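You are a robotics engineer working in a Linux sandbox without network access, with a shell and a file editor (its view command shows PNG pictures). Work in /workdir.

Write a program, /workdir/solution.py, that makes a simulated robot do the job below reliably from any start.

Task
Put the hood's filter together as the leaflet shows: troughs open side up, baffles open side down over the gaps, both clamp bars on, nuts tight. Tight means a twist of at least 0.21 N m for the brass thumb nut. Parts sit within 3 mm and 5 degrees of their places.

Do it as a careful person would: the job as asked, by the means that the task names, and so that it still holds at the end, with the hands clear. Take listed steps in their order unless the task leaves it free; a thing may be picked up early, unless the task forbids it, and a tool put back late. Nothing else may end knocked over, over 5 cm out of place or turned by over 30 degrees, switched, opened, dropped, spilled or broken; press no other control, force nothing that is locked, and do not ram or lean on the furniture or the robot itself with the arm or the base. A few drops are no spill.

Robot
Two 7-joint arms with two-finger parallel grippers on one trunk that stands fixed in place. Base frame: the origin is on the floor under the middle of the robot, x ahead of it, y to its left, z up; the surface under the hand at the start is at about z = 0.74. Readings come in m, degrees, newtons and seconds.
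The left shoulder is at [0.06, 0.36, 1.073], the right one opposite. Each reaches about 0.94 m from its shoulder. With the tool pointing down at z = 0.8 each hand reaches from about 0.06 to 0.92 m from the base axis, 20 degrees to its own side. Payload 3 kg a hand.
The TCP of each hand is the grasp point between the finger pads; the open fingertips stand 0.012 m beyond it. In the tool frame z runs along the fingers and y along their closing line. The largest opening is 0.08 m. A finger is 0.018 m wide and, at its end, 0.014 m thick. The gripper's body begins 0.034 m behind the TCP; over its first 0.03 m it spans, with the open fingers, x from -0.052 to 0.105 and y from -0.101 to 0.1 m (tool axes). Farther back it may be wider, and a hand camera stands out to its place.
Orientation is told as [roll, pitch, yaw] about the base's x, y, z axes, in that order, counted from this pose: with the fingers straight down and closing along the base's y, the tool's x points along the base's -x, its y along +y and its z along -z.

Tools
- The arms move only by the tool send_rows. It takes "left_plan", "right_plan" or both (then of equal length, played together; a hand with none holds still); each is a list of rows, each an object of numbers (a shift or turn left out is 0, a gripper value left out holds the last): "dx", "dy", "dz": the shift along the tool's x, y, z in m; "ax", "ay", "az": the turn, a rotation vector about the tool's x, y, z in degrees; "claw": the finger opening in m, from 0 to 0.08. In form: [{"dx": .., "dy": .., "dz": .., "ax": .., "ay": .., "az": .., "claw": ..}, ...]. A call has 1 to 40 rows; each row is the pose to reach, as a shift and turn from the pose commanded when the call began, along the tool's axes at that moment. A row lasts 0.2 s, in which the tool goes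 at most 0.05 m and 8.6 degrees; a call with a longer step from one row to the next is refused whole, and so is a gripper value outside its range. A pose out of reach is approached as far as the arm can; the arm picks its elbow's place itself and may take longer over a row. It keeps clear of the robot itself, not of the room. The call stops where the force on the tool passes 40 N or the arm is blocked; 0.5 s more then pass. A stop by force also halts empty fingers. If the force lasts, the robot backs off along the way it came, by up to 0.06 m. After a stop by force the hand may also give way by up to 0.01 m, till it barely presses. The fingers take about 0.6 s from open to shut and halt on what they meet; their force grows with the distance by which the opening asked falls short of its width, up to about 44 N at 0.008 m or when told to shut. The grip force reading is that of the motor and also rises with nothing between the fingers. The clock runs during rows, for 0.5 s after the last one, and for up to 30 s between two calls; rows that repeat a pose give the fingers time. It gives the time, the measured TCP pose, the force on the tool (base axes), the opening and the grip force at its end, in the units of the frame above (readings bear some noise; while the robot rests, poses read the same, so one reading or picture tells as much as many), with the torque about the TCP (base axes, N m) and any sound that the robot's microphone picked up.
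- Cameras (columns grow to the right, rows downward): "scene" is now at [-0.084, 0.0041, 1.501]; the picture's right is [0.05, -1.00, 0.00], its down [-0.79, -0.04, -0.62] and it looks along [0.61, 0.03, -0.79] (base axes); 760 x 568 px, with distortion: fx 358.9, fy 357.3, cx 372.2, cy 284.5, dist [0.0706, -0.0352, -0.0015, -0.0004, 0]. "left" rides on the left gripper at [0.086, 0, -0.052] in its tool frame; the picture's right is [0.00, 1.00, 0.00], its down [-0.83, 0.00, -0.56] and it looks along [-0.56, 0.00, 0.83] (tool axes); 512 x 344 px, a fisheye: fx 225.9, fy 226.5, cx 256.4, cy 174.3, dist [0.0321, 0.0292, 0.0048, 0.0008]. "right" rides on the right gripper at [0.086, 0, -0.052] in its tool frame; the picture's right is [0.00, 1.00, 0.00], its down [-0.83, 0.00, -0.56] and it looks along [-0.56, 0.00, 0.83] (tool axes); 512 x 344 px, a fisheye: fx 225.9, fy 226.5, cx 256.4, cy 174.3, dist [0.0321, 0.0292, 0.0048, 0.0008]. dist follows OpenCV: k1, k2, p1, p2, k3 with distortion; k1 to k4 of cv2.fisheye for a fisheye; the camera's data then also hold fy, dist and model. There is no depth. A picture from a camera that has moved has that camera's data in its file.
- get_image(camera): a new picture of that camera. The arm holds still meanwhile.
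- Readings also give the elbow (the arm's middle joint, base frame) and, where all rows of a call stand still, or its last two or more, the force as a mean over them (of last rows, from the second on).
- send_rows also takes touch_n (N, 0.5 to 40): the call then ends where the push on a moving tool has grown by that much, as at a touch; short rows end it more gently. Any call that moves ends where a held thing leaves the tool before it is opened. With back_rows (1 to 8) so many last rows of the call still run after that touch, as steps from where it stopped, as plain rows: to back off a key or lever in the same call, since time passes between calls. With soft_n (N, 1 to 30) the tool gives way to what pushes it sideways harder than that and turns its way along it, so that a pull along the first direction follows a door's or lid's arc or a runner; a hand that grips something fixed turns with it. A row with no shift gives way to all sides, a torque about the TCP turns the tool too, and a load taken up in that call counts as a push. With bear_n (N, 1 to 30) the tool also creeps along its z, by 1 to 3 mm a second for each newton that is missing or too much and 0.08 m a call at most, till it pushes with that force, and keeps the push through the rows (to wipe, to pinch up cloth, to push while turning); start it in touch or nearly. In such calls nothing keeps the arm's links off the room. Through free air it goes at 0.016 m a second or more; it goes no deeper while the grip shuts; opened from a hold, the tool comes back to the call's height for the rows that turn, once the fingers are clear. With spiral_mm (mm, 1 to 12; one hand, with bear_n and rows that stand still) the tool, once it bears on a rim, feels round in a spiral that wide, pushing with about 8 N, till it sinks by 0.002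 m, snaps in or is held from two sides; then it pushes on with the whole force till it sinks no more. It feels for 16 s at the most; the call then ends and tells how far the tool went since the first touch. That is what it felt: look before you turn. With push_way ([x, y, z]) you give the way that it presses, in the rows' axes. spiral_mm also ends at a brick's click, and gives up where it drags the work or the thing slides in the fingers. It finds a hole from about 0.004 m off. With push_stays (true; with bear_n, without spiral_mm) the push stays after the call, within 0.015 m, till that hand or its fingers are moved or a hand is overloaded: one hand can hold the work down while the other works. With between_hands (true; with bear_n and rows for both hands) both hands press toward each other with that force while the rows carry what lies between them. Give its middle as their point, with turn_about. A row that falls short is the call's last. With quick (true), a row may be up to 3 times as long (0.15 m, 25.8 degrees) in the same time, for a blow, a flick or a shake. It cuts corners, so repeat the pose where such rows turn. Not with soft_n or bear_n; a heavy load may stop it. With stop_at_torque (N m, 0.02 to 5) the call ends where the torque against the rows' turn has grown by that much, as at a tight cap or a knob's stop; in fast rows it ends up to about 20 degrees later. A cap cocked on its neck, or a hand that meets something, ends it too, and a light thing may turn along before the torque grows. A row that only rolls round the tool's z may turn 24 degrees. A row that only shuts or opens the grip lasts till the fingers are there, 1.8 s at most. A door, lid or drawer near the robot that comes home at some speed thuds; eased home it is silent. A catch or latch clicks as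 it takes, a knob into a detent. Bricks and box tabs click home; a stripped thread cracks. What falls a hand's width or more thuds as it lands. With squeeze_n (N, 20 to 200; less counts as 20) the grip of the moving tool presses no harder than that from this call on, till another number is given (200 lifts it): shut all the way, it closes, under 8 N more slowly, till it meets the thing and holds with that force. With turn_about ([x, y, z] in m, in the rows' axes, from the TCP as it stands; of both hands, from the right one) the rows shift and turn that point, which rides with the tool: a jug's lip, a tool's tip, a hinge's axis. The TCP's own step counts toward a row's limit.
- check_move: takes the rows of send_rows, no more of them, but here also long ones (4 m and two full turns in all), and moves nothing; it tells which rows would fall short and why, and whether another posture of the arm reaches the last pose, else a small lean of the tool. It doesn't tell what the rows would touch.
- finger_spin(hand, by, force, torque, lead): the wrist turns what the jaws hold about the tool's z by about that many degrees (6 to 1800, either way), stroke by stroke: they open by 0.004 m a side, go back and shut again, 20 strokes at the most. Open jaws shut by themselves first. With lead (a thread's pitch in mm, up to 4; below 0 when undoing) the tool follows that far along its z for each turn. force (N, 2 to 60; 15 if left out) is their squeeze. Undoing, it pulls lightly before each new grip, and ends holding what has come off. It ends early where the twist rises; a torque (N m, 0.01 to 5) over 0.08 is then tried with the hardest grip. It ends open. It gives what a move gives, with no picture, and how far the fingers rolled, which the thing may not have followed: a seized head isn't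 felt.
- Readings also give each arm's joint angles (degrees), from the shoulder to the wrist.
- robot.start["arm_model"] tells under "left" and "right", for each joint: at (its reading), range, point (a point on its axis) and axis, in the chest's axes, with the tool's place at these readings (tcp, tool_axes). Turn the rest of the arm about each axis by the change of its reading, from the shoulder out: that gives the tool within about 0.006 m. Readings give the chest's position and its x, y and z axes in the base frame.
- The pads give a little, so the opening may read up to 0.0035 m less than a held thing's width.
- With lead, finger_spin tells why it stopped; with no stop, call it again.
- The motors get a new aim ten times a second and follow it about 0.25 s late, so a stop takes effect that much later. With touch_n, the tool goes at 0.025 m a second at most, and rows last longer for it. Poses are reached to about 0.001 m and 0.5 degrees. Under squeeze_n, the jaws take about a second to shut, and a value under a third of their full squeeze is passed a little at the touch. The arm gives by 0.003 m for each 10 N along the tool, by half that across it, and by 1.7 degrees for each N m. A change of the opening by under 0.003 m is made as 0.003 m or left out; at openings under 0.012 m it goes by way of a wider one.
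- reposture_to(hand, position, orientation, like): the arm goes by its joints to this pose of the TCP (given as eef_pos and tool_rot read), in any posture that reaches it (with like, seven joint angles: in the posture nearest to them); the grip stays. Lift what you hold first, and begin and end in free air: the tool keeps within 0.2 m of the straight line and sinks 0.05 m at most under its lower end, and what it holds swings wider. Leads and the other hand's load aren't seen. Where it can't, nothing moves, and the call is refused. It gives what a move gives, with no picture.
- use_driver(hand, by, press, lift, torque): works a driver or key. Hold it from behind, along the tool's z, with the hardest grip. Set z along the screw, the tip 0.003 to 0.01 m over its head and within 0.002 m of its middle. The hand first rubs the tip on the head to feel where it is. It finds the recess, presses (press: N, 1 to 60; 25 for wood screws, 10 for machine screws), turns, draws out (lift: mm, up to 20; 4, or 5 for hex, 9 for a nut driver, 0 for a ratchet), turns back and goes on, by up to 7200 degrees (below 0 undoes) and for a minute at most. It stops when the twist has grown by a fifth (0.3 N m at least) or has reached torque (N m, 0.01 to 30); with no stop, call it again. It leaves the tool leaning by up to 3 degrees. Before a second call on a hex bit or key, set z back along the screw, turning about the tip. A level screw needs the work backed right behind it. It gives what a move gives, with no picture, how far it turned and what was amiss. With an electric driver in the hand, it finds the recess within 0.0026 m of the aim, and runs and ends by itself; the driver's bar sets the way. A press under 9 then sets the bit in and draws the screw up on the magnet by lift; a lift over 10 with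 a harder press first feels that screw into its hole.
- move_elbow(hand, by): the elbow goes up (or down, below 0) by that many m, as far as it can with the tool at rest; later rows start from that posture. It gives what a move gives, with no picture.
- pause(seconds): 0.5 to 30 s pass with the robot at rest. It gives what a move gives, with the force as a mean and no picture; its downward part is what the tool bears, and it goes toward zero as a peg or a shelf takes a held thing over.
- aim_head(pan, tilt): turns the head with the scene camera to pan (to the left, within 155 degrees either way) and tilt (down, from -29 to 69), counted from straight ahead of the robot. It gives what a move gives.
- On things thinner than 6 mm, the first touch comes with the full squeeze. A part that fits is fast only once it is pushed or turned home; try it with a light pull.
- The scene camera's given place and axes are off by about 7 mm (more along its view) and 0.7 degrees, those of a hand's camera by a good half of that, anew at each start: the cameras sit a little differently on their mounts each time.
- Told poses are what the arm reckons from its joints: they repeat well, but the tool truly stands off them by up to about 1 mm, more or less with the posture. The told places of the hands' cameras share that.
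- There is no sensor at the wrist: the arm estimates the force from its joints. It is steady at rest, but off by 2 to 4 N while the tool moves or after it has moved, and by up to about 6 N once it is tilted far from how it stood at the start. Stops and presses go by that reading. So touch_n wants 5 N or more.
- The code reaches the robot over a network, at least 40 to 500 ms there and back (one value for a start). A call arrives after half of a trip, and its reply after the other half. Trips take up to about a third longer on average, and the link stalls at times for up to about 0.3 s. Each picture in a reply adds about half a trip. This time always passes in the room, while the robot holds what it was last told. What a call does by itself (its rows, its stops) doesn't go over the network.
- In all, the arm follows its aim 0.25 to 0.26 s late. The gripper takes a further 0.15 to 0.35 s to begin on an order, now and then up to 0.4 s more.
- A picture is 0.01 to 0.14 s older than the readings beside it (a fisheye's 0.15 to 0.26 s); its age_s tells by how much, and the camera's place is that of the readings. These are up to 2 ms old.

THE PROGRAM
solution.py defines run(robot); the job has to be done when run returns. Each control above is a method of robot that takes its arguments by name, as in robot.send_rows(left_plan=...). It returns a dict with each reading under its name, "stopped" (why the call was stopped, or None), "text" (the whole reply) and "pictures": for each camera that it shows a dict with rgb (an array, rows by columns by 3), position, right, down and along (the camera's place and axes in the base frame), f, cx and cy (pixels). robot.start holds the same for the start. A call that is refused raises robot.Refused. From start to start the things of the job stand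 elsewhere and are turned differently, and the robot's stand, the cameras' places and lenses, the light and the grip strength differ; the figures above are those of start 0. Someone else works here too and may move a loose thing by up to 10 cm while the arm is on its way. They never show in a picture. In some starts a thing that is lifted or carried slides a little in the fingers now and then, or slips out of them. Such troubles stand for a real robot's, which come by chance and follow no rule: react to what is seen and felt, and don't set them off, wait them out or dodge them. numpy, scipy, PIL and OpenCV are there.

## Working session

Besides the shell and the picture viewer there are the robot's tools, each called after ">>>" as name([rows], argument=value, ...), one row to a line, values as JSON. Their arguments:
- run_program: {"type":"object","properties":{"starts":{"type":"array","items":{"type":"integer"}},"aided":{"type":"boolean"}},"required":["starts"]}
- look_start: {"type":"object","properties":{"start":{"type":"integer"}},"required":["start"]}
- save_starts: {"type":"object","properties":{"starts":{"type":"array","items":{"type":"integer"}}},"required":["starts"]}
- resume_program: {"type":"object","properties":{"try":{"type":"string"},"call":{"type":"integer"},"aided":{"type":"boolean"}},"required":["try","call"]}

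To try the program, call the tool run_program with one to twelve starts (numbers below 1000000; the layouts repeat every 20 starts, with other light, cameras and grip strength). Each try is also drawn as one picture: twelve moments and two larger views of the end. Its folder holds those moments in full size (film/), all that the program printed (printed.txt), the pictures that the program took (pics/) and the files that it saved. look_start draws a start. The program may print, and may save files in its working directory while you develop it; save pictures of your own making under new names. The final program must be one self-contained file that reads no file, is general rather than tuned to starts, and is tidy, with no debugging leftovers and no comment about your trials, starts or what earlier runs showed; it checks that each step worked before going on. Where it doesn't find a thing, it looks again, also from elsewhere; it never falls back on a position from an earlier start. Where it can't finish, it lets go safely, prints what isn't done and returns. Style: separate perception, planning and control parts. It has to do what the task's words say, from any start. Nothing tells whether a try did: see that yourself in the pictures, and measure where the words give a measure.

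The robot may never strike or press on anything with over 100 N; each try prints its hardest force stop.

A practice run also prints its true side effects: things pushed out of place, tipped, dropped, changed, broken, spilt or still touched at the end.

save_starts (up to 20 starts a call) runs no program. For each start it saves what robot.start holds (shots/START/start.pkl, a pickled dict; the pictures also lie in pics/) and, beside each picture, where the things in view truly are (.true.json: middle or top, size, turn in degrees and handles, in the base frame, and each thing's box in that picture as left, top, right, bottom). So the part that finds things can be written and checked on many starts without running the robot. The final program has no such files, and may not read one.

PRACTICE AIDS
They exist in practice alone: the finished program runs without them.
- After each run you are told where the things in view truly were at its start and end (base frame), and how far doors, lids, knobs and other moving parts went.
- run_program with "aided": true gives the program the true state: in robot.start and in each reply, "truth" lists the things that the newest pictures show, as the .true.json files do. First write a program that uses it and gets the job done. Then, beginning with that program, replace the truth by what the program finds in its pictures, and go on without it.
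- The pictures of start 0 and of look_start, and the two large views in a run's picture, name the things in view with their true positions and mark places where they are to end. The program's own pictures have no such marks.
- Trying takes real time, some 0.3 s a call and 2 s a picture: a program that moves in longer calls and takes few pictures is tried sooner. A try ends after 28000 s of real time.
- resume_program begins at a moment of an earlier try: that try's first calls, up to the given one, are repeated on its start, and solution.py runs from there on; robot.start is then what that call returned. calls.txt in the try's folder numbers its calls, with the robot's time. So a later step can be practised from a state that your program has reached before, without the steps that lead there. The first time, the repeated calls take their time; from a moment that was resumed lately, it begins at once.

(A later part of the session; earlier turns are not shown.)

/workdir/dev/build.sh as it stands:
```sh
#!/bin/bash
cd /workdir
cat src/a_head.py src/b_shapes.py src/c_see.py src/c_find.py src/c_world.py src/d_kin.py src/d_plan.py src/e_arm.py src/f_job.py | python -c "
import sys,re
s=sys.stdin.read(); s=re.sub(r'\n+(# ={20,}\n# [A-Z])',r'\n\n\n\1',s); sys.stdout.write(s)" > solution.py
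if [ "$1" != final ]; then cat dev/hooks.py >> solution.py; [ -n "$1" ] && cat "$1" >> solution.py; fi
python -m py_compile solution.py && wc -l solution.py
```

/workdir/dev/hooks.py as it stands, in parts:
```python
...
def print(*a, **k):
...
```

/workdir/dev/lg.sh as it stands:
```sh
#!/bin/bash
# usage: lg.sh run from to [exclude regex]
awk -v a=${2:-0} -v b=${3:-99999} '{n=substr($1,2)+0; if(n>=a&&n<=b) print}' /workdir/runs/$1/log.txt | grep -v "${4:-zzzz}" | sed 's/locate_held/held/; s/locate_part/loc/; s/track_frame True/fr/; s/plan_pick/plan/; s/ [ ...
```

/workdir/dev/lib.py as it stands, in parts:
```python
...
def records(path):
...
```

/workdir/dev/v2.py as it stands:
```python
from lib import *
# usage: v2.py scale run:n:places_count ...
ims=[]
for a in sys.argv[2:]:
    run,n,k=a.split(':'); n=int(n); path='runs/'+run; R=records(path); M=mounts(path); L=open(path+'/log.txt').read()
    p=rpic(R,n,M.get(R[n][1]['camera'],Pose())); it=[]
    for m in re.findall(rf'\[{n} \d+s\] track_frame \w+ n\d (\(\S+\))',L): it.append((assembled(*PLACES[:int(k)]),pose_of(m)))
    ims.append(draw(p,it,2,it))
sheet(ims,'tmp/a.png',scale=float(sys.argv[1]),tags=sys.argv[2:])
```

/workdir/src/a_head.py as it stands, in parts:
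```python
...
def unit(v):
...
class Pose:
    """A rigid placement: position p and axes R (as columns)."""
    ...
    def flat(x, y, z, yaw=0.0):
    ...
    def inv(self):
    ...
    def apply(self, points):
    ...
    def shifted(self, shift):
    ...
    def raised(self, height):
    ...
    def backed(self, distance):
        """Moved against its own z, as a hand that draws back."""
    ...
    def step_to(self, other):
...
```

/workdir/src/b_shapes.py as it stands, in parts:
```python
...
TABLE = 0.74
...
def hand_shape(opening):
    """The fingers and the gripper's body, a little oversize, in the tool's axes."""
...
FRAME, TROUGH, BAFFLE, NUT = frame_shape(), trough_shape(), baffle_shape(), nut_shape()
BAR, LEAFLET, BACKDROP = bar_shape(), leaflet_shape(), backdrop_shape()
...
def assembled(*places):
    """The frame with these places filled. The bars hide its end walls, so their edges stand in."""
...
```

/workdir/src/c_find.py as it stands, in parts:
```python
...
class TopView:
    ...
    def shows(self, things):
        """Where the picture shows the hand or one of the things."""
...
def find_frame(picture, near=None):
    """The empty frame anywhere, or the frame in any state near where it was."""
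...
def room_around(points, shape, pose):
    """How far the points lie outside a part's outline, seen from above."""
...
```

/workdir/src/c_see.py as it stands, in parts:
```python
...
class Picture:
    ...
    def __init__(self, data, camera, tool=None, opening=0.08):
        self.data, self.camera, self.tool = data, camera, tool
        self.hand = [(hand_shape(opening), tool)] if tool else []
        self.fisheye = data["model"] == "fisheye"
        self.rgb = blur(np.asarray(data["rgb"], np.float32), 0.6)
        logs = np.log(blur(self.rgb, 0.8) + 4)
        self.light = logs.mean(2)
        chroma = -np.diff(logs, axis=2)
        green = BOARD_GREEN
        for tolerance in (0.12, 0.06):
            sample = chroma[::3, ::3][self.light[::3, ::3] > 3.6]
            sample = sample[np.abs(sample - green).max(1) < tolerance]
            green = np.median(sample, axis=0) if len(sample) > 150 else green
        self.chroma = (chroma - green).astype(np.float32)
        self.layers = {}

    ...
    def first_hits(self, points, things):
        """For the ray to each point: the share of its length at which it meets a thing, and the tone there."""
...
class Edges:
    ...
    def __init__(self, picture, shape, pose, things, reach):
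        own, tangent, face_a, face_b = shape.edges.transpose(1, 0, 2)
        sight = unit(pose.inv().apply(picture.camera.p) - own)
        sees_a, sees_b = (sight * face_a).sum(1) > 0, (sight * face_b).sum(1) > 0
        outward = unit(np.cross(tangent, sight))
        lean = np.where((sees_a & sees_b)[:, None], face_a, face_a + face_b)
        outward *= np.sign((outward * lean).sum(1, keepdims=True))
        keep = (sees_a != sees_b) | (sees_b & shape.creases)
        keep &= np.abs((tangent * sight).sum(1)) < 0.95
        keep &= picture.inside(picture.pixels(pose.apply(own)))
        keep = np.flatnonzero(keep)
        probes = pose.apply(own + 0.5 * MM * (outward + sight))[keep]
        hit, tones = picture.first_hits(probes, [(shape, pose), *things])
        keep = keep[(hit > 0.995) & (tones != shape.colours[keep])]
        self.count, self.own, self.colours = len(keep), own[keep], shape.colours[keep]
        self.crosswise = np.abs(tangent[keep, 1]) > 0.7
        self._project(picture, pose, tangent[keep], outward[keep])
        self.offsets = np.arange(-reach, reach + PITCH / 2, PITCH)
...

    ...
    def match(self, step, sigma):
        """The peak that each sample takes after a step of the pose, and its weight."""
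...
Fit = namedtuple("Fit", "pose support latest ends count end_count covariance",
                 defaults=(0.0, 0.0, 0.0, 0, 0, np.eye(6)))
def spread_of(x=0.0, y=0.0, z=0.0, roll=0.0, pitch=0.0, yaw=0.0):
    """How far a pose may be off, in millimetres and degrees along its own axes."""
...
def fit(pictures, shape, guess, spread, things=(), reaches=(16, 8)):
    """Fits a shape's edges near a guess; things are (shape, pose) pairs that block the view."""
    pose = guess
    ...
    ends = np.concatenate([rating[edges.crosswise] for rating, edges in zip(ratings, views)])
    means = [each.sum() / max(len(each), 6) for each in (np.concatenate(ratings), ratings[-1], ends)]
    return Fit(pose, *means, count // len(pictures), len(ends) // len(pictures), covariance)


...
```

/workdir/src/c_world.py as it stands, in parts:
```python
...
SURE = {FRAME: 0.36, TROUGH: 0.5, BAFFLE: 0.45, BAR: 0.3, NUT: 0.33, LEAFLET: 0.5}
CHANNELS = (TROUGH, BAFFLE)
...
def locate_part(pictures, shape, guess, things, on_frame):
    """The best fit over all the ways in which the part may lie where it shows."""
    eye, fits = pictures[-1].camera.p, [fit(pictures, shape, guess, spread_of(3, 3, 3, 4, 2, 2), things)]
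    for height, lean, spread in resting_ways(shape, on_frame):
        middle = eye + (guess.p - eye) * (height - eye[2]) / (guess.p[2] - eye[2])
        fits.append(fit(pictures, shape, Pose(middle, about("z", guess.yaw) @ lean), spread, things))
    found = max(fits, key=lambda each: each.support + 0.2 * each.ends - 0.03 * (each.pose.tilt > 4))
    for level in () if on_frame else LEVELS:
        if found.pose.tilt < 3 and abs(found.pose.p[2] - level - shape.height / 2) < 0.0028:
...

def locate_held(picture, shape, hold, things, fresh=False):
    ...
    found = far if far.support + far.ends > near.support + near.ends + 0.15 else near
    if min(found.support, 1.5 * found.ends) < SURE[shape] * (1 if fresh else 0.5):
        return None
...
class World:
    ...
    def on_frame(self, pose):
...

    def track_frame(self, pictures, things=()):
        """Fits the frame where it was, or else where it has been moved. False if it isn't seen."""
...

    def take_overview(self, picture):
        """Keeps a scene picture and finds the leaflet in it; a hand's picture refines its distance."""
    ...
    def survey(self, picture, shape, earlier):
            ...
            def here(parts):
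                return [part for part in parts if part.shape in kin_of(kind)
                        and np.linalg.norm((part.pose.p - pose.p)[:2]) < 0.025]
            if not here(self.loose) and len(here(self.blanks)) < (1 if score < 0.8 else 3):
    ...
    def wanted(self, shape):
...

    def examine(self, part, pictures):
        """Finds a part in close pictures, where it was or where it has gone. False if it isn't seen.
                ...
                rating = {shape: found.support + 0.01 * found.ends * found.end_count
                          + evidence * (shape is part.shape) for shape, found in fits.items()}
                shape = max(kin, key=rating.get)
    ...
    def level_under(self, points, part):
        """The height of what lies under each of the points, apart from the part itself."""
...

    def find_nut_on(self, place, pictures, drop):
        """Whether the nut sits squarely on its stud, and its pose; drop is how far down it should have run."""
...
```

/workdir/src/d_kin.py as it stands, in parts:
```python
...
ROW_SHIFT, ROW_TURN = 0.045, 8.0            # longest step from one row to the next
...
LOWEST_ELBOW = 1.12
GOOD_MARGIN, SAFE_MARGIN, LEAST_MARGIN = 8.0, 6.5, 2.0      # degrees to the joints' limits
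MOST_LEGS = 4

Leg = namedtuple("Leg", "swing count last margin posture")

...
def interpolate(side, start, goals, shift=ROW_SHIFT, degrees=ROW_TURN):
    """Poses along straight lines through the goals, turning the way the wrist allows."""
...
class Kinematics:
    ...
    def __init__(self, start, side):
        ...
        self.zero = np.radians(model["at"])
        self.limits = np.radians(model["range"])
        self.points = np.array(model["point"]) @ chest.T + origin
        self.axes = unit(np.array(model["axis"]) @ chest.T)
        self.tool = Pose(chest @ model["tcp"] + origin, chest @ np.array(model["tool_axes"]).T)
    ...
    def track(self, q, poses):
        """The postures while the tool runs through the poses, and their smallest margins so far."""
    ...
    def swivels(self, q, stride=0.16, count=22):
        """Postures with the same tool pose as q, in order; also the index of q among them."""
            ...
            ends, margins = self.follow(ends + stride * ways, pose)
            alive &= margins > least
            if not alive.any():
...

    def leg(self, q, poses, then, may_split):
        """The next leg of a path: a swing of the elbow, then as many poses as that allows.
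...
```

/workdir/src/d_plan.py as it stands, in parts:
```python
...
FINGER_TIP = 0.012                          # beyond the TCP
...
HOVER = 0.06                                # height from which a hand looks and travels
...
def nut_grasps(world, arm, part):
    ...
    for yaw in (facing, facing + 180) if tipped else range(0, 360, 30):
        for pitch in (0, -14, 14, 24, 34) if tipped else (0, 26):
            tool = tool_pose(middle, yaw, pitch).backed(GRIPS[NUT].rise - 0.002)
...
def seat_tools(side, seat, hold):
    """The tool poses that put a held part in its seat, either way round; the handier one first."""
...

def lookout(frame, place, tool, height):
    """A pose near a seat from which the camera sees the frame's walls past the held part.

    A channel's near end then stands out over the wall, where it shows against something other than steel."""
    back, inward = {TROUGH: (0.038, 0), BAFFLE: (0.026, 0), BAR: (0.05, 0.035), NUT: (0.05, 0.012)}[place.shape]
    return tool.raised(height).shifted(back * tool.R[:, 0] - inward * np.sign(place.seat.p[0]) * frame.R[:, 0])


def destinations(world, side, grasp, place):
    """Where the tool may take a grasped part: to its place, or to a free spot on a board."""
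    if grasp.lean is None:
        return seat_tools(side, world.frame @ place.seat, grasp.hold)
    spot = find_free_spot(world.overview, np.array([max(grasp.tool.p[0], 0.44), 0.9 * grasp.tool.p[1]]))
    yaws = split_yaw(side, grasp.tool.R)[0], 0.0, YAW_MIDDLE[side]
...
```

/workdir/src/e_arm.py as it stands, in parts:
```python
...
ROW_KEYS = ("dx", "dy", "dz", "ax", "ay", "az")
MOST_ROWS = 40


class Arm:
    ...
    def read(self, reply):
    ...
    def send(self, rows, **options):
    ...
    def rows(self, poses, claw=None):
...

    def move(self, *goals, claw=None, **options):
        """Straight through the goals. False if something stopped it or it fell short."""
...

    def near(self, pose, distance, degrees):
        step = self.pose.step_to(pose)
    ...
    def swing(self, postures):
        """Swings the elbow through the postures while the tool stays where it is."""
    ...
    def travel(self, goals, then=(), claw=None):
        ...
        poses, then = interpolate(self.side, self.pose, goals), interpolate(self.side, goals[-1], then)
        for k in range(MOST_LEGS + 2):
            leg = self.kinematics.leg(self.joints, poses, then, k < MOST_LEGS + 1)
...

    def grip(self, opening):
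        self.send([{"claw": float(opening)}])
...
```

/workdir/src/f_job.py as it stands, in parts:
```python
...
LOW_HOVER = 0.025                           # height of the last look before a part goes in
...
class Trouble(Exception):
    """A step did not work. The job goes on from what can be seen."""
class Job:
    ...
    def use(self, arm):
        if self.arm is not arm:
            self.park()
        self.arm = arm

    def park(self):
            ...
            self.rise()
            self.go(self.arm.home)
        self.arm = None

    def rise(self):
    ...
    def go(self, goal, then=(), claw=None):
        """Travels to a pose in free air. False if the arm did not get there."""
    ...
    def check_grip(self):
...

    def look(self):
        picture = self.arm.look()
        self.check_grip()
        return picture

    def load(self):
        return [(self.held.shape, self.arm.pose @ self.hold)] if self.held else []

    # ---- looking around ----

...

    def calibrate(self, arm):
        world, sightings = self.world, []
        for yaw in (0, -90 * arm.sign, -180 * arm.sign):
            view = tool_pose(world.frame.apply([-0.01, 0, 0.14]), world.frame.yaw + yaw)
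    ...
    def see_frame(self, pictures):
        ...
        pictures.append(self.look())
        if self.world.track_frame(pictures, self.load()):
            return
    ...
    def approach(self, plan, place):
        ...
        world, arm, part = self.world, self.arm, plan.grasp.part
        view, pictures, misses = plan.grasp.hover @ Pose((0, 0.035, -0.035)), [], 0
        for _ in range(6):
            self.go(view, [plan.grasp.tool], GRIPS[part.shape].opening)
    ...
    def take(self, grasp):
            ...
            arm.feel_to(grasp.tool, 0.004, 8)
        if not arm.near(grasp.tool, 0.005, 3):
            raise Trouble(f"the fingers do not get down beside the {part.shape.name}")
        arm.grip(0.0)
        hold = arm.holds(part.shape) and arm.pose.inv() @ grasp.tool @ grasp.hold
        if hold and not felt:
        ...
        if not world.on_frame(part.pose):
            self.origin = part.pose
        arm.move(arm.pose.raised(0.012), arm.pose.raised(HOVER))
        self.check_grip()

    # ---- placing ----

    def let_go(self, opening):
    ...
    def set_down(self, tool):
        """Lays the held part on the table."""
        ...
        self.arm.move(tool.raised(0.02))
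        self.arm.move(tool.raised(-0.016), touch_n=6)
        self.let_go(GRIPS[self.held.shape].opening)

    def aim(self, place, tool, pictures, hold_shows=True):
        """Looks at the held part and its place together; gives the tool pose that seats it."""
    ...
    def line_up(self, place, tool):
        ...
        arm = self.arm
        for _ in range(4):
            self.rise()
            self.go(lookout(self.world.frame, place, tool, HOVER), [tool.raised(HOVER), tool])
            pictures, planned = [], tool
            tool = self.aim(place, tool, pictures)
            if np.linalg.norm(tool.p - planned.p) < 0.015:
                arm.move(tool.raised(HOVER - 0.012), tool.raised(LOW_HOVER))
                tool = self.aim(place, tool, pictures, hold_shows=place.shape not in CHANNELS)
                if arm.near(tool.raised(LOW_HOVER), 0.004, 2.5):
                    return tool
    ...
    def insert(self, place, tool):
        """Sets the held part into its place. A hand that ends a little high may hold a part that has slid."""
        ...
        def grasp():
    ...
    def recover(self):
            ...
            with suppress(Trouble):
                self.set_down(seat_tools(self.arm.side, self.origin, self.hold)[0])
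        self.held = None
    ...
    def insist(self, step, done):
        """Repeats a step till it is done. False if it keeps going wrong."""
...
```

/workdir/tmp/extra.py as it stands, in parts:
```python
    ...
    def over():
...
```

```bash
cd /workdir; cat > dev/t43.py <<'E'
import re,glob,numpy as np
for f in sorted(glob.glob('runs/01[3-6]_start*/log.txt')):
    place=''
    for l in open(f):
        if '====' in l: place=l.split('====')[1].strip()
        m=re.match(r'\[(\d+) \d+s\] track_frame True n(\d) \S+ sup (\S+) err (\S+),(\S+),(\S+) /(\S+)',l)
        if m and 2.8<np.hypot(float(m[4]),float(m[5]))<15: print(f[5:-8],m[1],place,'n'+m[2],m[3].split(',')[-1].replace('0.','.'),m[4],m[5],m[6])
E
python dev/t43.py | head -40; python - <<'E'
import sys; sys.path.insert(0,'/workdir/dev')
import os; os.chdir('/workdir')
from lib import *
R=records('runs/016_start17')
for n in (172,173,174,175,241,242):
    name,k,r=R[n]; s=[x for x in k if x.endswith('plan')][0][:-5]; print(n,{a:(b if a[-4:]!='plan' else [round(x['dz'],4) for x in b]) for a,b in k.items()},r[s+'_eef_pos'],r[s+'_ft_force'],(r['stopped'] or '')[:90])
E
```

```text
013_start0 158 baffle 2 n1 .67/157 -0.9 -2.8 -1.1
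013_start0 335 baffle 2 n2 .52/326 -0.2 -2.8 -1.2
013_start0 609 baffle 3 n1 .72/135 0.3 -2.8 -0.9
013_start16 244 baffle 1 n1 .61/180 0.4 3.1 0.8
013_start16 257 baffle 1 n1 .63/159 0.1 3.4 1.0
013_start16 270 baffle 1 n1 .60/156 0.5 3.2 1.1
013_start16 359 baffle 1 n1 .53/182 -0.2 3.4 1.1
013_start16 372 baffle 1 n1 .53/173 -0.4 5.0 1.9
013_start16 423 baffle 1 n1 .54/163 -0.3 3.2 1.1
014_start13 489 near nut n2 .60|.58|.62/766 1.2 -3.7 0.3
014_start13 507 near nut n2 .60|.59|.61/792 1.3 -3.2 0.3
014_start13 526 near nut n1 .65|.65|.67/376 3.5 -1.9 -1.3
014_start13 529 near nut n2 .62|.58|.64/768 1.5 -2.7 0.2
014_start13 550 near nut n1 .62|.62|.62/398 3.0 -0.1 -0.1
014_start16 218 baffle 4 n1 .78|.78|.71/80 0.6 -3.4 -0.0
014_start3 239 baffle 4 n1 .84|.84|.94/96 0.9 -4.5 0.6
014_start3 242 baffle 4 n2 .59|.46|.56/182 1.0 -4.5 0.3
014_start4 460 near nut n1 .69|.69|.71/372 3.4 1.9 -0.7
014_start4 487 near nut n2 .64|.63|.66/768 1.7 4.5 1.4
015_start13 425  n1 .62|.62|.56/229 3.1 -0.8 -0.7
016_start0 249 baffle 4 n1 .81|.81|.85/72 0.3 -5.0 -0.4
016_start0 252 baffle 4 n2 .17|.17|.14/54 4.1 -0.8 -1.3
016_start0 259 baffle 4 n2 .55|.46|.50/101 0.4 -7.5 0.5
016_start0 263 baffle 4 n1 .87|.87|.86/72 0.4 -6.2 0.0
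016_start6 267 baffle 4 n1 .85|.85|.77/62 1.5 -5.4 0.1
016_start6 274 baffle 4 n1 .84|.84|.75/63 1.5 -4.7 0.1
172 {'right_plan': [-0.0006]} [0.3806, -0.2358, 0.8268] [0.2, -1.6, -1.3] 
173 {'right_plan': [0.0313]} [0.3808, -0.2366, 0.7954] [2.2, -2.6, 0.7] 
174 {'right_plan': [0.0279], 'touch_n': 8} [0.3822, -0.2366, 0.7802] [0.9, -1.2, 0.5] stopped in row 1 (right hand): the force on the tool changed by as much as was asked; the 
175 {'right_plan': [0.0127], 'touch_n': 10} [0.3819, -0.2367, 0.7802] [1.6, -2.5, 0.7] stopped in row 1 (right hand): the force on the tool changed by as much as was asked; the 
241 {'left_plan': [0.0294]} [0.4909, 0.0495, 0.7998] [1.5, -4.1, 1.4] 
242 {'left_plan': [0.0338], 'touch_n': 6} [0.4909, 0.0488, 0.7788] [1.2, -0.2, 1.8] stopped in row 1 (left hand): the force on the tool passed its limit at 40 N (the readings
```

```bash
cd /workdir; python dev/v2.py 1.25 016_start6:267:6 016_start0:249:6; W=150 dev/lg.sh 016_start0 249 285 'grip\|held'
```

```text
[249] fr n1 (543.3,22.0,739.6|-.1,.0,5.5) sup .81|.81|.85/72 err .3,-5.0,-.4 /.5 T0,761
[252] fr n2 (547.1,26.2,738.7|-.2,.0,5.4) sup .51|.40|.45/102,.66|.66|.57/82,.17|.17|.14/54 err 4.1,-.8,-1.3 /.4 T0,761
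[256] fr n1 (542.7,26.2,740.0|.0,.2,5.4) sup .79|.79|.83/71 err -.3,-.8,.0 /.4 T0,761
[259] fr n2 (543.4,19.5,740.5|.0,.1,5.6) sup .55|.46|.50/101 err .4,-7.5,.5 /.6 T0,761
[263] fr n1 (543.4,20.8,740.0|.0,.0,5.5) sup .87|.87|.86/72 err .4,-6.2,.0 /.5 T0,761
[266] fr n2 (543.4,25.4,738.7|-.2,-.2,5.2) sup .51|.64|.54/108 err .4,-1.6,-1.3 /.2 T0,761
[270] fr n1 (542.9,25.9,740.2|.1,.2,5.5) sup .79|.79|.83/71 err -.1,-1.1,.2 /.5 T0,761
[273] fr n2 (543.5,26.1,739.6|-.1,.0,5.2) sup .52|.44|.51/100,.63|.63|.57/82,.19|.19|.17/52 err .5,-.9,-.4 /.2 T0,761
[276] lower baffle 4 .6 rest (.0,-.6,-.6,.1,-.1,-.1) w .0416 F [2.7, .9, -3.8]
[282] feel_top baffle 4 True excess .3
[282] ==== near bar
```

View /workdir/tmp/a.png

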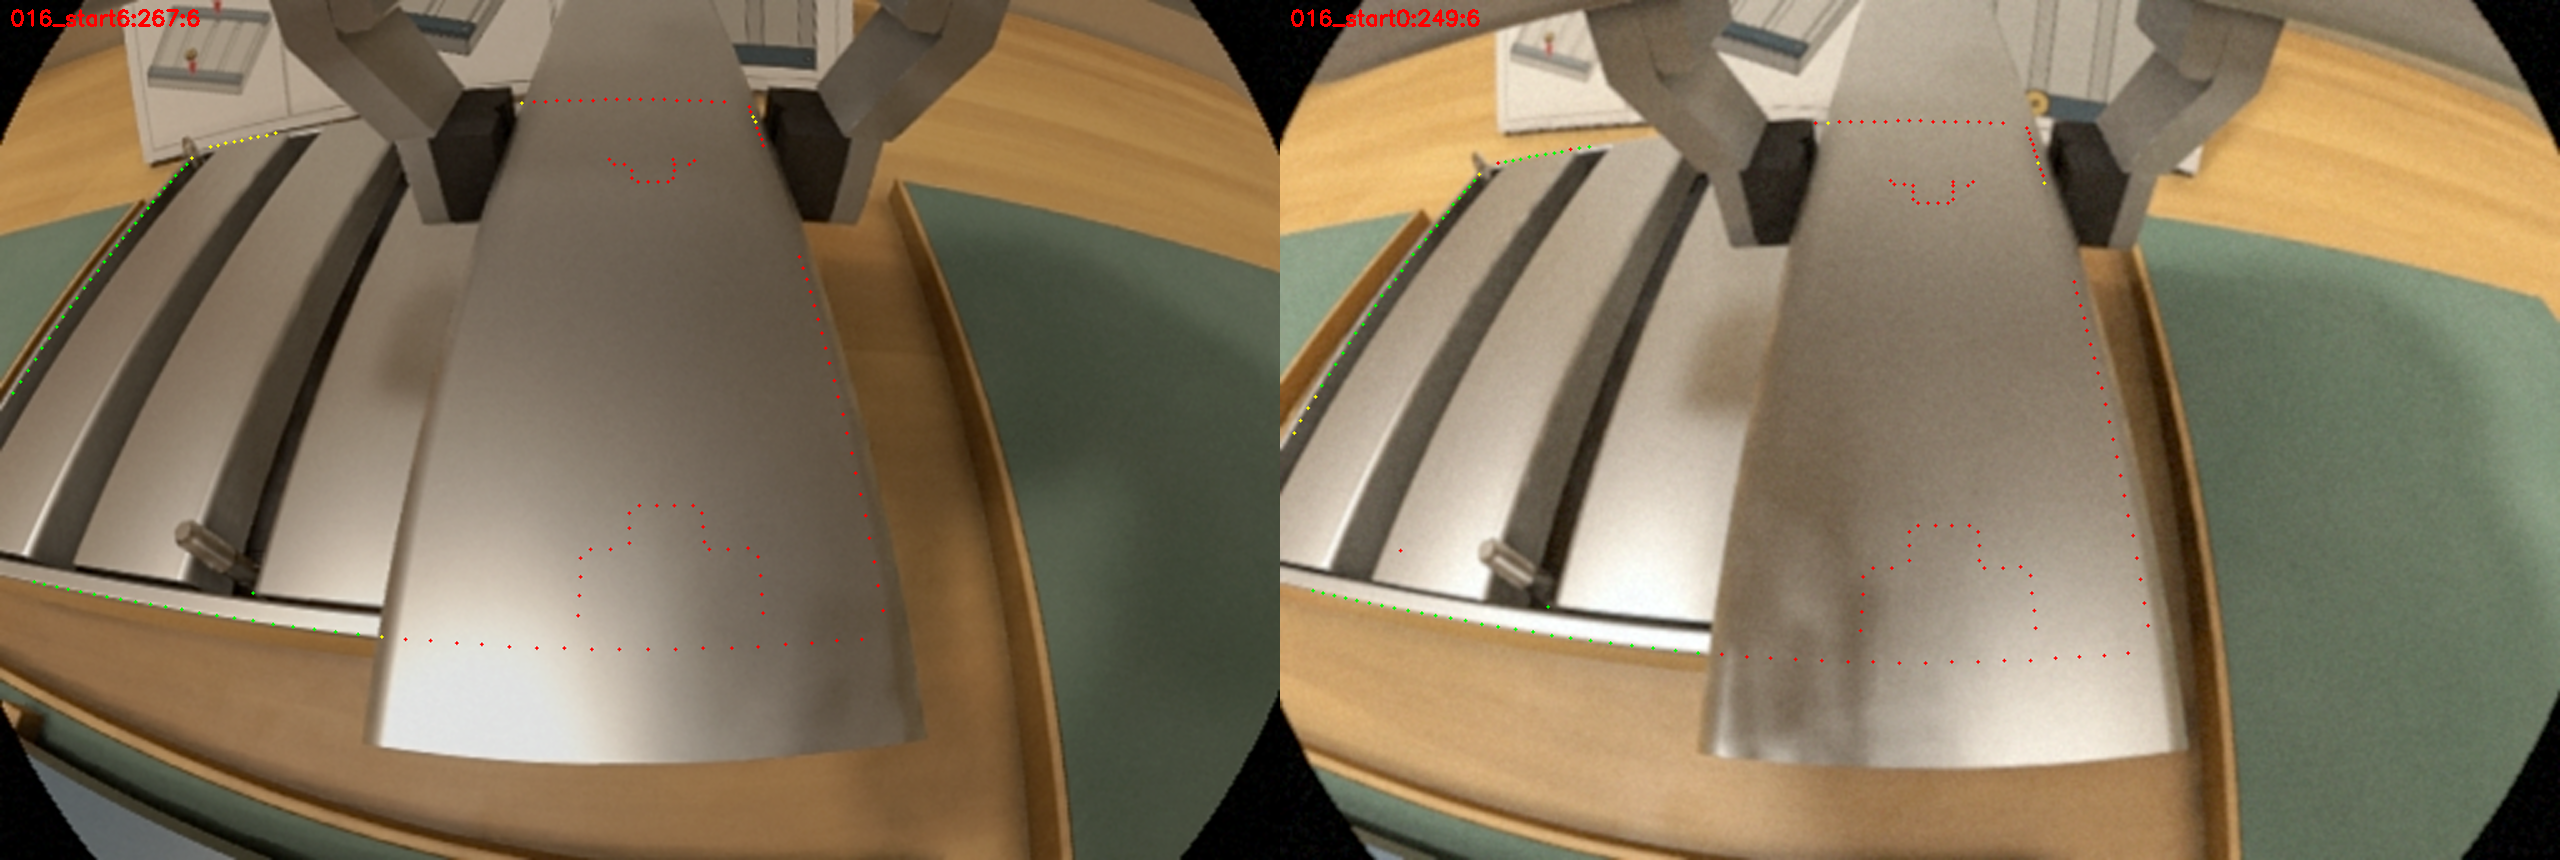

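```bash
cd /workdir; cp -r src tmp/src_016; cat dev/ed.py; cat > tmp/e1.py <<'E'
import sys; sys.path.insert(0,'dev')
def sub(f,a,b):
    s=open('src/'+f+'.py').read(); assert s.count(a)==1,(f,a,s.count(a)); open('src/'+f+'.py','w').write(s.replace(a,b))
def cut(f,a,z,b):
    s=open('src/'+f+'.py').read(); i=s.index(a); j=s.index(z,i) if z else len(s); open('src/'+f+'.py','w').write(s[:i]+b+s[j:])
# --- pictures know their load
sub('c_see','''        self.hand = [(hand_shape(opening), tool)] if tool else []
''','''        self.hand = [(hand_shape(opening), tool)] if tool else []
        self.load = []                      # shape and pose of what the hand holds
''')
sub('c_see','''        hit, tones = picture.first_hits(probes, [(shape, pose), *things])
''','''        load = [thing for thing in picture.load if thing[0] is not shape]
        hit, tones = picture.first_hits(probes, [(shape, pose), *things, *load])
''')
cut('c_see','''    means = [each.sum()''','\n\ndef calibrate','''    support = np.concatenate(ratings).mean()
    latest = (ratings[-1].sum() + 25 * support) / (len(ratings[-1]) + 25)       # a few edges tell little
    return Fit(pose, support, latest, ends.sum() / max(len(ends), 6),
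               count // len(pictures), len(ends) // len(pictures), covariance)
''')
cut('c_world','    def track_frame','    def take_overview','''    def track_frame(self, pictures):
        """Fits the frame where it was, or else where it has been moved. False if it isn't seen."""
        def fit_at(guess, views):
            return fit(views, assembled(*self.seated), Pose.flat(*guess.p[:2], TABLE, guess.yaw),
                       spread_of(3.5, 3.5, 0.8, 0.25, 0.25, 1.2))

        found = fit_at(self.frame, pictures)
        if found.latest < 1.5 * SURE[FRAME]:
            for guess in filter(None, (self.frame, find_frame(pictures[-1], self.frame))):
                other = fit_at(guess, pictures[-1:])
                if other.count > 55 and other.support > max(found.latest, SURE[FRAME]) + 0.1:
                    found = other
        if found.latest > SURE[FRAME]:
            self.frame = found.pose
        return found.latest > SURE[FRAME]

''')
sub('c_world','''    found = max(fits, key=lambda each: each.support + 0.2 * each.ends - 0.03 * (each.pose.tilt > 4))
''','''    found = max(fits, key=merit)
    if found.ends < 0.45 and shape is not NUT:      # its sides match; try along them
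        found = max(found, *(fit(pictures, shape, found.pose @ Pose((shift, 0, 0)), spread_of(6, 2, 2, 2, 1, 1), things)
                             for shift in (-0.036, -0.018, 0.018, 0.036)), key=merit)
''')
sub('c_world','''    """The best fit over all the ways in which the part may lie where it shows."""
''','''    """The best fit over all the ways in which the part may lie where it shows."""
    def merit(each):
        return each.support + 0.2 * each.ends - 0.03 * (each.pose.tilt > 4)

''')
sub('c_world','''    if min(found.support, 1.5 * found.ends) < SURE[shape] * (1 if fresh else 0.5):''','''    if min(1.4 * found.support, 1.5 * found.ends) < SURE[shape] * (1 if fresh else 0.6):''')
sub('c_world','''and np.linalg.norm((part.pose.p - pose.p)[:2]) < 0.025]''','''and np.linalg.norm((part.pose.p - pose.p)[:2]) < 0.9 * kind.width]''')
sub('c_world','''                          + evidence * (shape is part.shape) for shape, found in fits.items()}''','''                          + evidence * (shape is part.shape) - self.surplus(shape, part, guess)
                          for shape, found in fits.items()}''')
sub('c_world','''    def examine(self''','''    def surplus(self, shape, part, pose):
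        """What speaks against a part of the shape at this pose, if enough of them lie elsewhere."""
        others = sorted((other.evidence for other in self.loose if other is not part and other.shape is shape
                         and room_around(pose.p, shape, other.pose) > 0), reverse=True)
        return min(0.3, sum(others[self.wanted(shape) - 1:][:1]))

    def examine(self''')
sub('c_world','''    def find_nut_on''','''    def gaps_beside(self, part):
        """The free way to a long part's right and to its left, up to 45 mm."""
        shape, steps = part.shape, np.arange(0.001, 0.046, 0.002)
        gaps = []
        for side in (-1, 1):
            points = [(x, side * (shape.width / 2 + y), 0) for y in steps for x in np.linspace(-0.05, 0.05, 11)]
            level = self.level_under(part.pose.apply(points), part).reshape(len(steps), -1).max(1)
            gaps.append(steps[level > part.pose.p[2] - shape.height / 2 + 0.005].min(initial=steps[-1]))
        return gaps

    def find_nut_on''')
# --- kinematics
sub('d_kin','''MOST_LEGS = 4

Leg = namedtuple("Leg", "swing count last margin posture")''','''FOLDED, MOST_FOLDED = np.radians([162, 171])    # an elbow bent further than the first cannot be swung
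MOST_LEGS = 4

# A stretch of a path: the postures to swing through first, the poses to follow, the poses left over.
Leg = namedtuple("Leg", "swing way rest margin posture")''')
sub('d_kin','''        self.limits = np.radians(model["range"])
''','''        self.limits = np.radians(model["range"])
        self.limits[3, 1] = MOST_FOLDED
''')
sub('d_kin','alive &= margins > least','alive &= (margins > least) & (ends[:, 3] < FOLDED)')
cut('d_kin','    def leg(self',None,'''    def outward(self, pose):
        """The level direction from the shoulder to a pose."""
        return unit((pose.p - self.points[0]) * (1, 1, 0))

    def retreat(self, q, start, poses):
        """A leg that unfolds the arm, after which it can go on to the poses."""
        way = interpolate(self.side, start, [start.shifted(0.1 * self.outward(start))])
        postures, margins = self.track(q[None], way)
        rest = interpolate(self.side, way[-1], poses[min(3, len(poses) - 1):])
        return Leg([], way, rest, margins[-1, 0], postures[-1, 0])

    def leg(self, q, start, poses, then, may_split, stuck=False):
        """The next leg of a path: a swing of the elbow, then as many poses as that allows.

        The poses in then follow without another swing."""
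        family, here, folded = q[None], 0, q[3] > FOLDED
        if stuck and folded and may_split:
            return self.retreat(q, start, poses)
        postures, margins = self.track(family, poses + then)
        if margins[-1, 0] < GOOD_MARGIN and not folded:
            family, here = self.swivels(q)
            postures, margins = self.track(family, poses + then)
        effort = 0.12 * np.abs(np.arange(len(family)) - here)
        best, count, rest = np.argmax(np.minimum(margins[-1], GOOD_MARGIN + 4) - effort), len(poses), []
        enough = np.clip(margins[1].max() - 1, LEAST_MARGIN, SAFE_MARGIN)
        if may_split and margins[-1, best] < enough:
            can_swing = (margins > enough) & (postures[..., 3] < FOLDED - 0.03)
            reach = (can_swing[:count + 1].T * np.arange(count + 1)).max(1)
            if reach.max() > 1:
                best = np.argmax((reach > 1) * (reach + 9 - effort))
                count, rest = reach[best], poses[reach[best] - 1:]
            elif folded and margins[-1, best] < LEAST_MARGIN:
                return self.retreat(q, start, poses)
        stops = np.linspace(here, best, math.ceil(abs(best - here) / 6) + 1)[1:].round().astype(int)
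        return Leg(family[stops], poses[:count], rest, margins[count if rest else -1, best], postures[count, best])

    def route(self, q, start, goals, then):
        """The smallest margin on the way through the goals and then on, and the posture at the goals' end."""
        poses, then = interpolate(self.side, start, goals), interpolate(self.side, goals[-1], then)
        margin, legs = 90.0, 0
        while poses:
            legs += 1
            leg = self.leg(q, start, poses, then, legs < MOST_LEGS)
            margin, q, start, poses = min(margin, leg.margin), leg.posture, leg.way[-1], leg.rest
        return margin, q
''')
sub('d_kin','8.0, 6.5, 2.0 ','8.0, 6.5, 2.5 ')
# --- arm
cut('e_arm','    def move(self','    def near(','''    def move(self, *goals, claw=None, stride=ROW_SHIFT, **options):
        """Straight through the goals. False if something stopped it or it fell short."""
        for _ in range(8):
            poses = interpolate(self.side, self.pose, goals, stride)
            turns = np.array([np.linalg.norm(self.pose.step_to(pose)[3:]) for pose in poses])
            count = int(min([MOST_ROWS, len(poses), *np.flatnonzero(turns > 2.9)]))
            self.send(self.rows(poses[:count], claw), **options)
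            if self.stopped or not self.near(poses[count - 1], 0.008, 3.0):
                return False
            if count == len(poses):
                return True
            goals = poses[count:]
        return False

    def feel_to(self, goal, slack, push):
        """Creeps till a touch. One that comes more than slack before the goal has to bear a second push."""
        self.move(goal, stride=CREEP, touch_n=push)
        if self.stopped and np.linalg.norm(goal.p - self.pose.p) > slack:
            self.move(goal, stride=CREEP, touch_n=push + 2)

''')
sub('e_arm','MOST_ROWS = 40\n','MOST_ROWS = 40\nCREEP = 0.0025                              # a row\'s length where the hand is to touch something\n')
cut('e_arm','        for k in range(MOST_LEGS + 2):','    def grip(','''        stuck = False
        for k in range(MOST_LEGS + 2):
            leg = self.kinematics.leg(self.joints, self.pose, poses, then, k < MOST_LEGS + 1, stuck)
            self.swing(leg.swing)
            stuck, poses = not self.move(*leg.way, claw=claw), leg.rest
            if self.stopped:
                return False
            if stuck:                       # the arm fell short: go on from there, in another posture
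                steps = np.array([self.pose.step_to(pose) for pose in leg.way])
                reached = np.linalg.norm(steps / spread_of(45, 45, 45, 8, 8, 8), axis=1).argmin()
                poses = interpolate(self.side, self.pose, leg.way[reached:] + leg.rest)
            if not poses:
                return True
        return False

''')
# --- planning
sub('d_plan','else (0, 26):','else (0, 22, 34):')
cut('d_plan','def lookout(','def destinations','''def lookout(frame, place, tool, height):
    """A pose near a seat from which the camera sees the frame's walls past the held part.

    A channel's near end then stands out over the wall, where it shows against something other than steel."""
    shape, (x, y, _) = place.shape, place.seat.p
    back, inward = {TROUGH: (0.038, 0), BAFFLE: (0.026, 0), BAR: (0.05, 0.035), NUT: (0.05, 0.012)}[shape]
    if shape in CHANNELS:
        near_end = tool.inv().apply(frame.apply(place.seat.p))[0] + shape.length / 2
        back += 1.3 * max(0.0, TROUGH.length / 2 - near_end)
    return tool.raised(height).shifted(back * tool.R[:, 0] - frame.R @ (inward * np.sign(x), y / 3, 0))


''')
sub('d_plan','''        return seat_tools(side, world.frame @ place.seat, grasp.hold)
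''','''        return seat_tools(side, world.frame @ place.seat, grasp.hold)[:1 if place.shape in CHANNELS else 2]
''')
# --- job
sub('f_job','''            self.go(self.arm.home)
''','''            if not self.go(self.arm.home):
                raise Trouble(f"the {self.arm.side} arm does not get out of the way")
''')
cut('f_job','    def look(self):','    # ---- looking around','''    def look(self):
        picture = self.arm.look()
        self.check_grip()
        if self.held:
            picture.load = [(self.held.shape, picture.tool @ self.hold)]
        return picture

''')
s=open('src/f_job.py').read().replace('track_frame(pictures, self.load())','track_frame(pictures)'); open('src/f_job.py','w').write(s)
sub('f_job','''        view, pictures, misses = plan.grasp.hover @ Pose((0, 0.035, -0.035)), [], 0
''','''        hover, pictures, misses = plan.grasp.hover, [], 0
        view = hover @ Pose((0, math.copysign(0.035, hover.R[:, 1] @ arm.kinematics.outward(hover)), -0.035))
''')
sub('f_job','''        if not arm.near(grasp.tool, 0.005, 3):
''','''        if not arm.near(grasp.tool, 0.005, 3):
            if arm.stopped and part.shape is not NUT and not world.on_frame(part.pose):
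                self.free(grasp)
''')
sub('f_job','''            self.origin = part.pose
''','''            self.origin = arm.pose @ hold
''')
sub('f_job','''    # ---- placing ----
''','''    def free(self, grasp):
        """Draws a part away from a neighbour that leaves a finger no room, with the finger tips on its top."""
        arm, part = self.arm, grasp.part
        right, left = self.world.gaps_beside(part)
        if min(right, left) < 0.022 and abs(left - right) > 0.008:
            middle = Pose(part.pose.p, grasp.tool.R).backed(FINGER_TIP)
            arm.move(grasp.tool.backed(0.035), middle.backed(0.03))
            arm.grip(0.0)
            arm.feel_to(middle.backed(-0.009), 0.02, 6)
            arm.move(arm.pose.shifted((left - right) / 2 * part.pose.R[:, 1]), stride=CREEP, bear_n=8)
            self.world.failures.pop()
            part.picture = None

    # ---- placing ----
''')
sub('f_job','''        self.arm.move(tool.raised(-0.016), touch_n=6)
''','''        self.arm.feel_to(tool.raised(-0.016), 0.024, 6)
''')
sub('f_job','''        for _ in range(4):
            self.rise()
            self.go(lookout(self.world.frame, place, tool, HOVER), [tool.raised(HOVER), tool])
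            pictures, planned = [], tool
            tool = self.aim(place, tool, pictures)
            if np.linalg.norm(tool.p - planned.p) < 0.015:
                arm.move(tool.raised(HOVER - 0.012), tool.raised(LOW_HOVER))
                tool = self.aim(place, tool, pictures, hold_shows=place.shape not in CHANNELS)
''','''        for attempt in range(4):
            self.rise()
            self.go(lookout(self.world.frame, place, tool, HOVER), [tool.raised(HOVER), tool])
            pictures, planned = [], tool
            tool = self.aim(place, tool, pictures)
            change = np.linalg.norm(tool.p - planned.p)
            if change < 0.015:
                arm.move(tool.raised(HOVER - 0.012), tool.raised(LOW_HOVER))
                if attempt < 2 or change > 0.004:
                    tool = self.aim(place, tool, pictures, hold_shows=place.shape not in CHANNELS)
''')
sub('f_job','self.set_down(seat_tools(self.arm.side, self.origin, self.hold)[0])','self.set_down(self.origin @ self.hold.inv())')
sub('f_job','''        self.park()
        missing''','''        self.insist(self.park, lambda: self.arm is None)
        missing''')
E
python tmp/e1.py; sed -n '/^def sub/,/^# --- pict/p' tmp/e1.py | head -4 > dev/edit.py; dev/build.sh; time python dev/t14.py | sed 's/tro /T/g; s/baf /B/g; s/bar /R/g; s/nut /N/g; s/ |/|/g'
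```

```text
def sub(path, old, new, count=1):
    s=open(path).read(); assert old in s, (path, old[:60]); open(path,'w').write(s.replace(old,new,count))
def cut(path, start, end, new):
    s=open(path).read(); a=s.index(start); b=s.index(end,a) if end else len(s); open(path,'w').write(s[:a]+new+s[b:])
1953 solution.py
0 draw 4 home 20 20|Tl -88>5|Tl -86>5|Tl -96>5|Br 38>5|Br 91>5|Br 90>5|Br -88>5 c4|Rl -85>-85|Rl -85>-85|Nl -60>-60 c22 lean22|Nr 30>5|Nl -60>-60 c22 lean22|Nr 30>185 9s
1 draw 5 home 20 20|Tl -92>0|Tl -83>0|Tl 24>0|Br 95>0|Br 94>0|Br 94>0|Br 103>0|Rr 88>90|Rl -92>-90|Nl 0>-180|Nl -60>0 3s
2 draw -19 home 20 16|Tl -87>-7|Tl -85>-7|Tl -89>-7|Bl -82>-7|Br -9>-7|Br 88>-7|Br 70>-7|Rl -90>-97|Rl -90>-97|Nl -60>-7|Nl -30>-7 5s
3 draw -3 home 20 20|Tl -92>3 c4|Tl 92>3 c4|Tl -90>3 c9|Br 89>3 c9|Br 100>3|Br 88>3|Br 91>3|Rr 87>93|Rl -93>-87|Nl 0>0 c21 lean38|Nl -30>3|Nl -180>0 c40 lean-18|Nl -30>3 5s
4 draw 15 home 17 18|Tl -9>0|Tl -91>0|Tl -98>0|Br 94>0|Br 85>0|Br 93>0|Br 83>0|Rl -90>-90|Rr 90>-90|Nr 30>0|Nl -60>0 4s
5 draw 10 home 20 20|Tl -94>-2|Tl -96>-2|Tl -92>-2|Br 54>-2 c14|Br 94>-2|Br 93>-2|Br 94>-2|Rl -90>-92|Rl -90>-92|Nl 0>-2|Nl -120>-2 3s
6 draw 6 home 19 17|Tl -87>3|Tl -60>3|Tl -94>3|Br 88>3|Br -46>3|Br 87>3|Br 94>3|Rr 87>93|Rl -93>-87|Nl -60>3|Nl -30>3 2s
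7 draw -4 home 20 20|Tl -97>2|Tl -92>2|Tl -197>2 c9|Br 90>2|Br 108>2|Br 92>2|Bl -92>2|Rl -88>-88|Rl -88>-88|Nl -60>2|Nl -30>-30 c23 lean34|Nl -30>2 7s
8 draw -27 home 19 19|Tl -91>-5|Tl -93>-5|Tl -89>-5|Br 90>-5|Br 89>-5|Br 107>-5|Br 113>-5|Rr 89>85|Rr 89>85|Nl -30>-5|Nl -120>-5 3s
9 draw -24 home 20 16|Tl -65>4|Tl -92>4|Tl -90>4|Br 87>4|Br 88>4|Br 86>4|Br 85>4|Rr 90>94|Rr 90>94|Nl -30>4|Nr 60>4 2s
10 draw 10 home 20 20|Tl -92>2|Tl -95>2|Tl -63>2 m6,7|Br 102>2|Br 94>2|Br 101>2|Bl -96>2|Rl -88>-88|Rl -88>-88|Nr 30>2|Nl 0>0 c23 lean38|Nl -30>2 4s
11 draw -18 home 20 19|Tl -60>-3|Tl -90>-3|Tl 24>-3|Br 28>-3|Br 90>-3|Br 88>-3|Br 90>-3|Rr 92>87|Rr 92>87|Nl -30>-3|Nl -120>-3 2s
12 draw -0 home 20 19|Tl -92>-3|Tl -86>-3|Tl -90>-3|Br 90>-3|Br 89>-3|Br 85>-3|Br 102>-3|Rl -86>-93|Rl -86>-93|Nl 30>-3|Nl -150>-3 2s
13 draw -21 home 17 20|Tl -89>-7|Tl -87>-7|Tl -76>-7|Br 94>-7|Br 93>-7|Br 95>-7|Bl -88>-7|Rl -91>-97|Rl -91>-97|Nr 30>-7|Nl -60>-60 c22 lean22|Nr 30>-7 5s
14 draw 7 home 15 20|Tl -91>0|Tl -92>0|Tl -88>0|Br 95>0|Br -101>0|Br 90>0|Br -92>0 c9|Rr 90>90|Rr 90>90|Nl 0>0 c22 lean22|Nl -30>0 c12|Nr 180>0 c22 lean-18|Nl -30>0 6s
15 draw -8 home 20 19|Tl -88>1|Tl -92>1|Tl -101>1|Br 91>1|Br 90>1|Br 89>1|Br 88>1|Rl -90>-89|Rl -90>-89|Nl -60>1|Nl -30>1 2s
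16 draw 31 home 17 18|Tl -22>4|Tl -90>4|Tl -92>4|Br 29>4|Br 90>4|Br 89>4|Br 88>4|Rr 87>94|Rl -93>-86|Nl 30>4|Nl -120>4 3s
17 draw 14 home 20 21|Tl -93>-3|Tl -115>-3|Tl -100>-3|Br 90>-3|Br 89>-3|Br -49>-3|Bl -91>-3|Rl -90>-93|Rl -90>-93|Nr 30>-3|Nl 0>0 c20 lean38|Nl -30>-3 4s
18 draw 10 home 20 20|Tl -90>0|Tl -88>0|Tl -92>0|Br 5>0|Br 90>0|Br 89>0|Br -92>0 c9|Rr 89>90|Rr 89>90|Nl -30>0|Nl -30>0 m5,6 4s
19 draw 6 home 17 20|Tl -90>3|Tl -88>3|Tl -92>3|Br 90>3|Br -44>3|Br 101>3|Bl -86>3|Rr 87>93|Rr 87>93|Nl -30>3|Nl -30>-30 c22 lean22|Nl -30>3 6s
real	1m21.918s
user	1m21.564s
sys	0m0.206s
```

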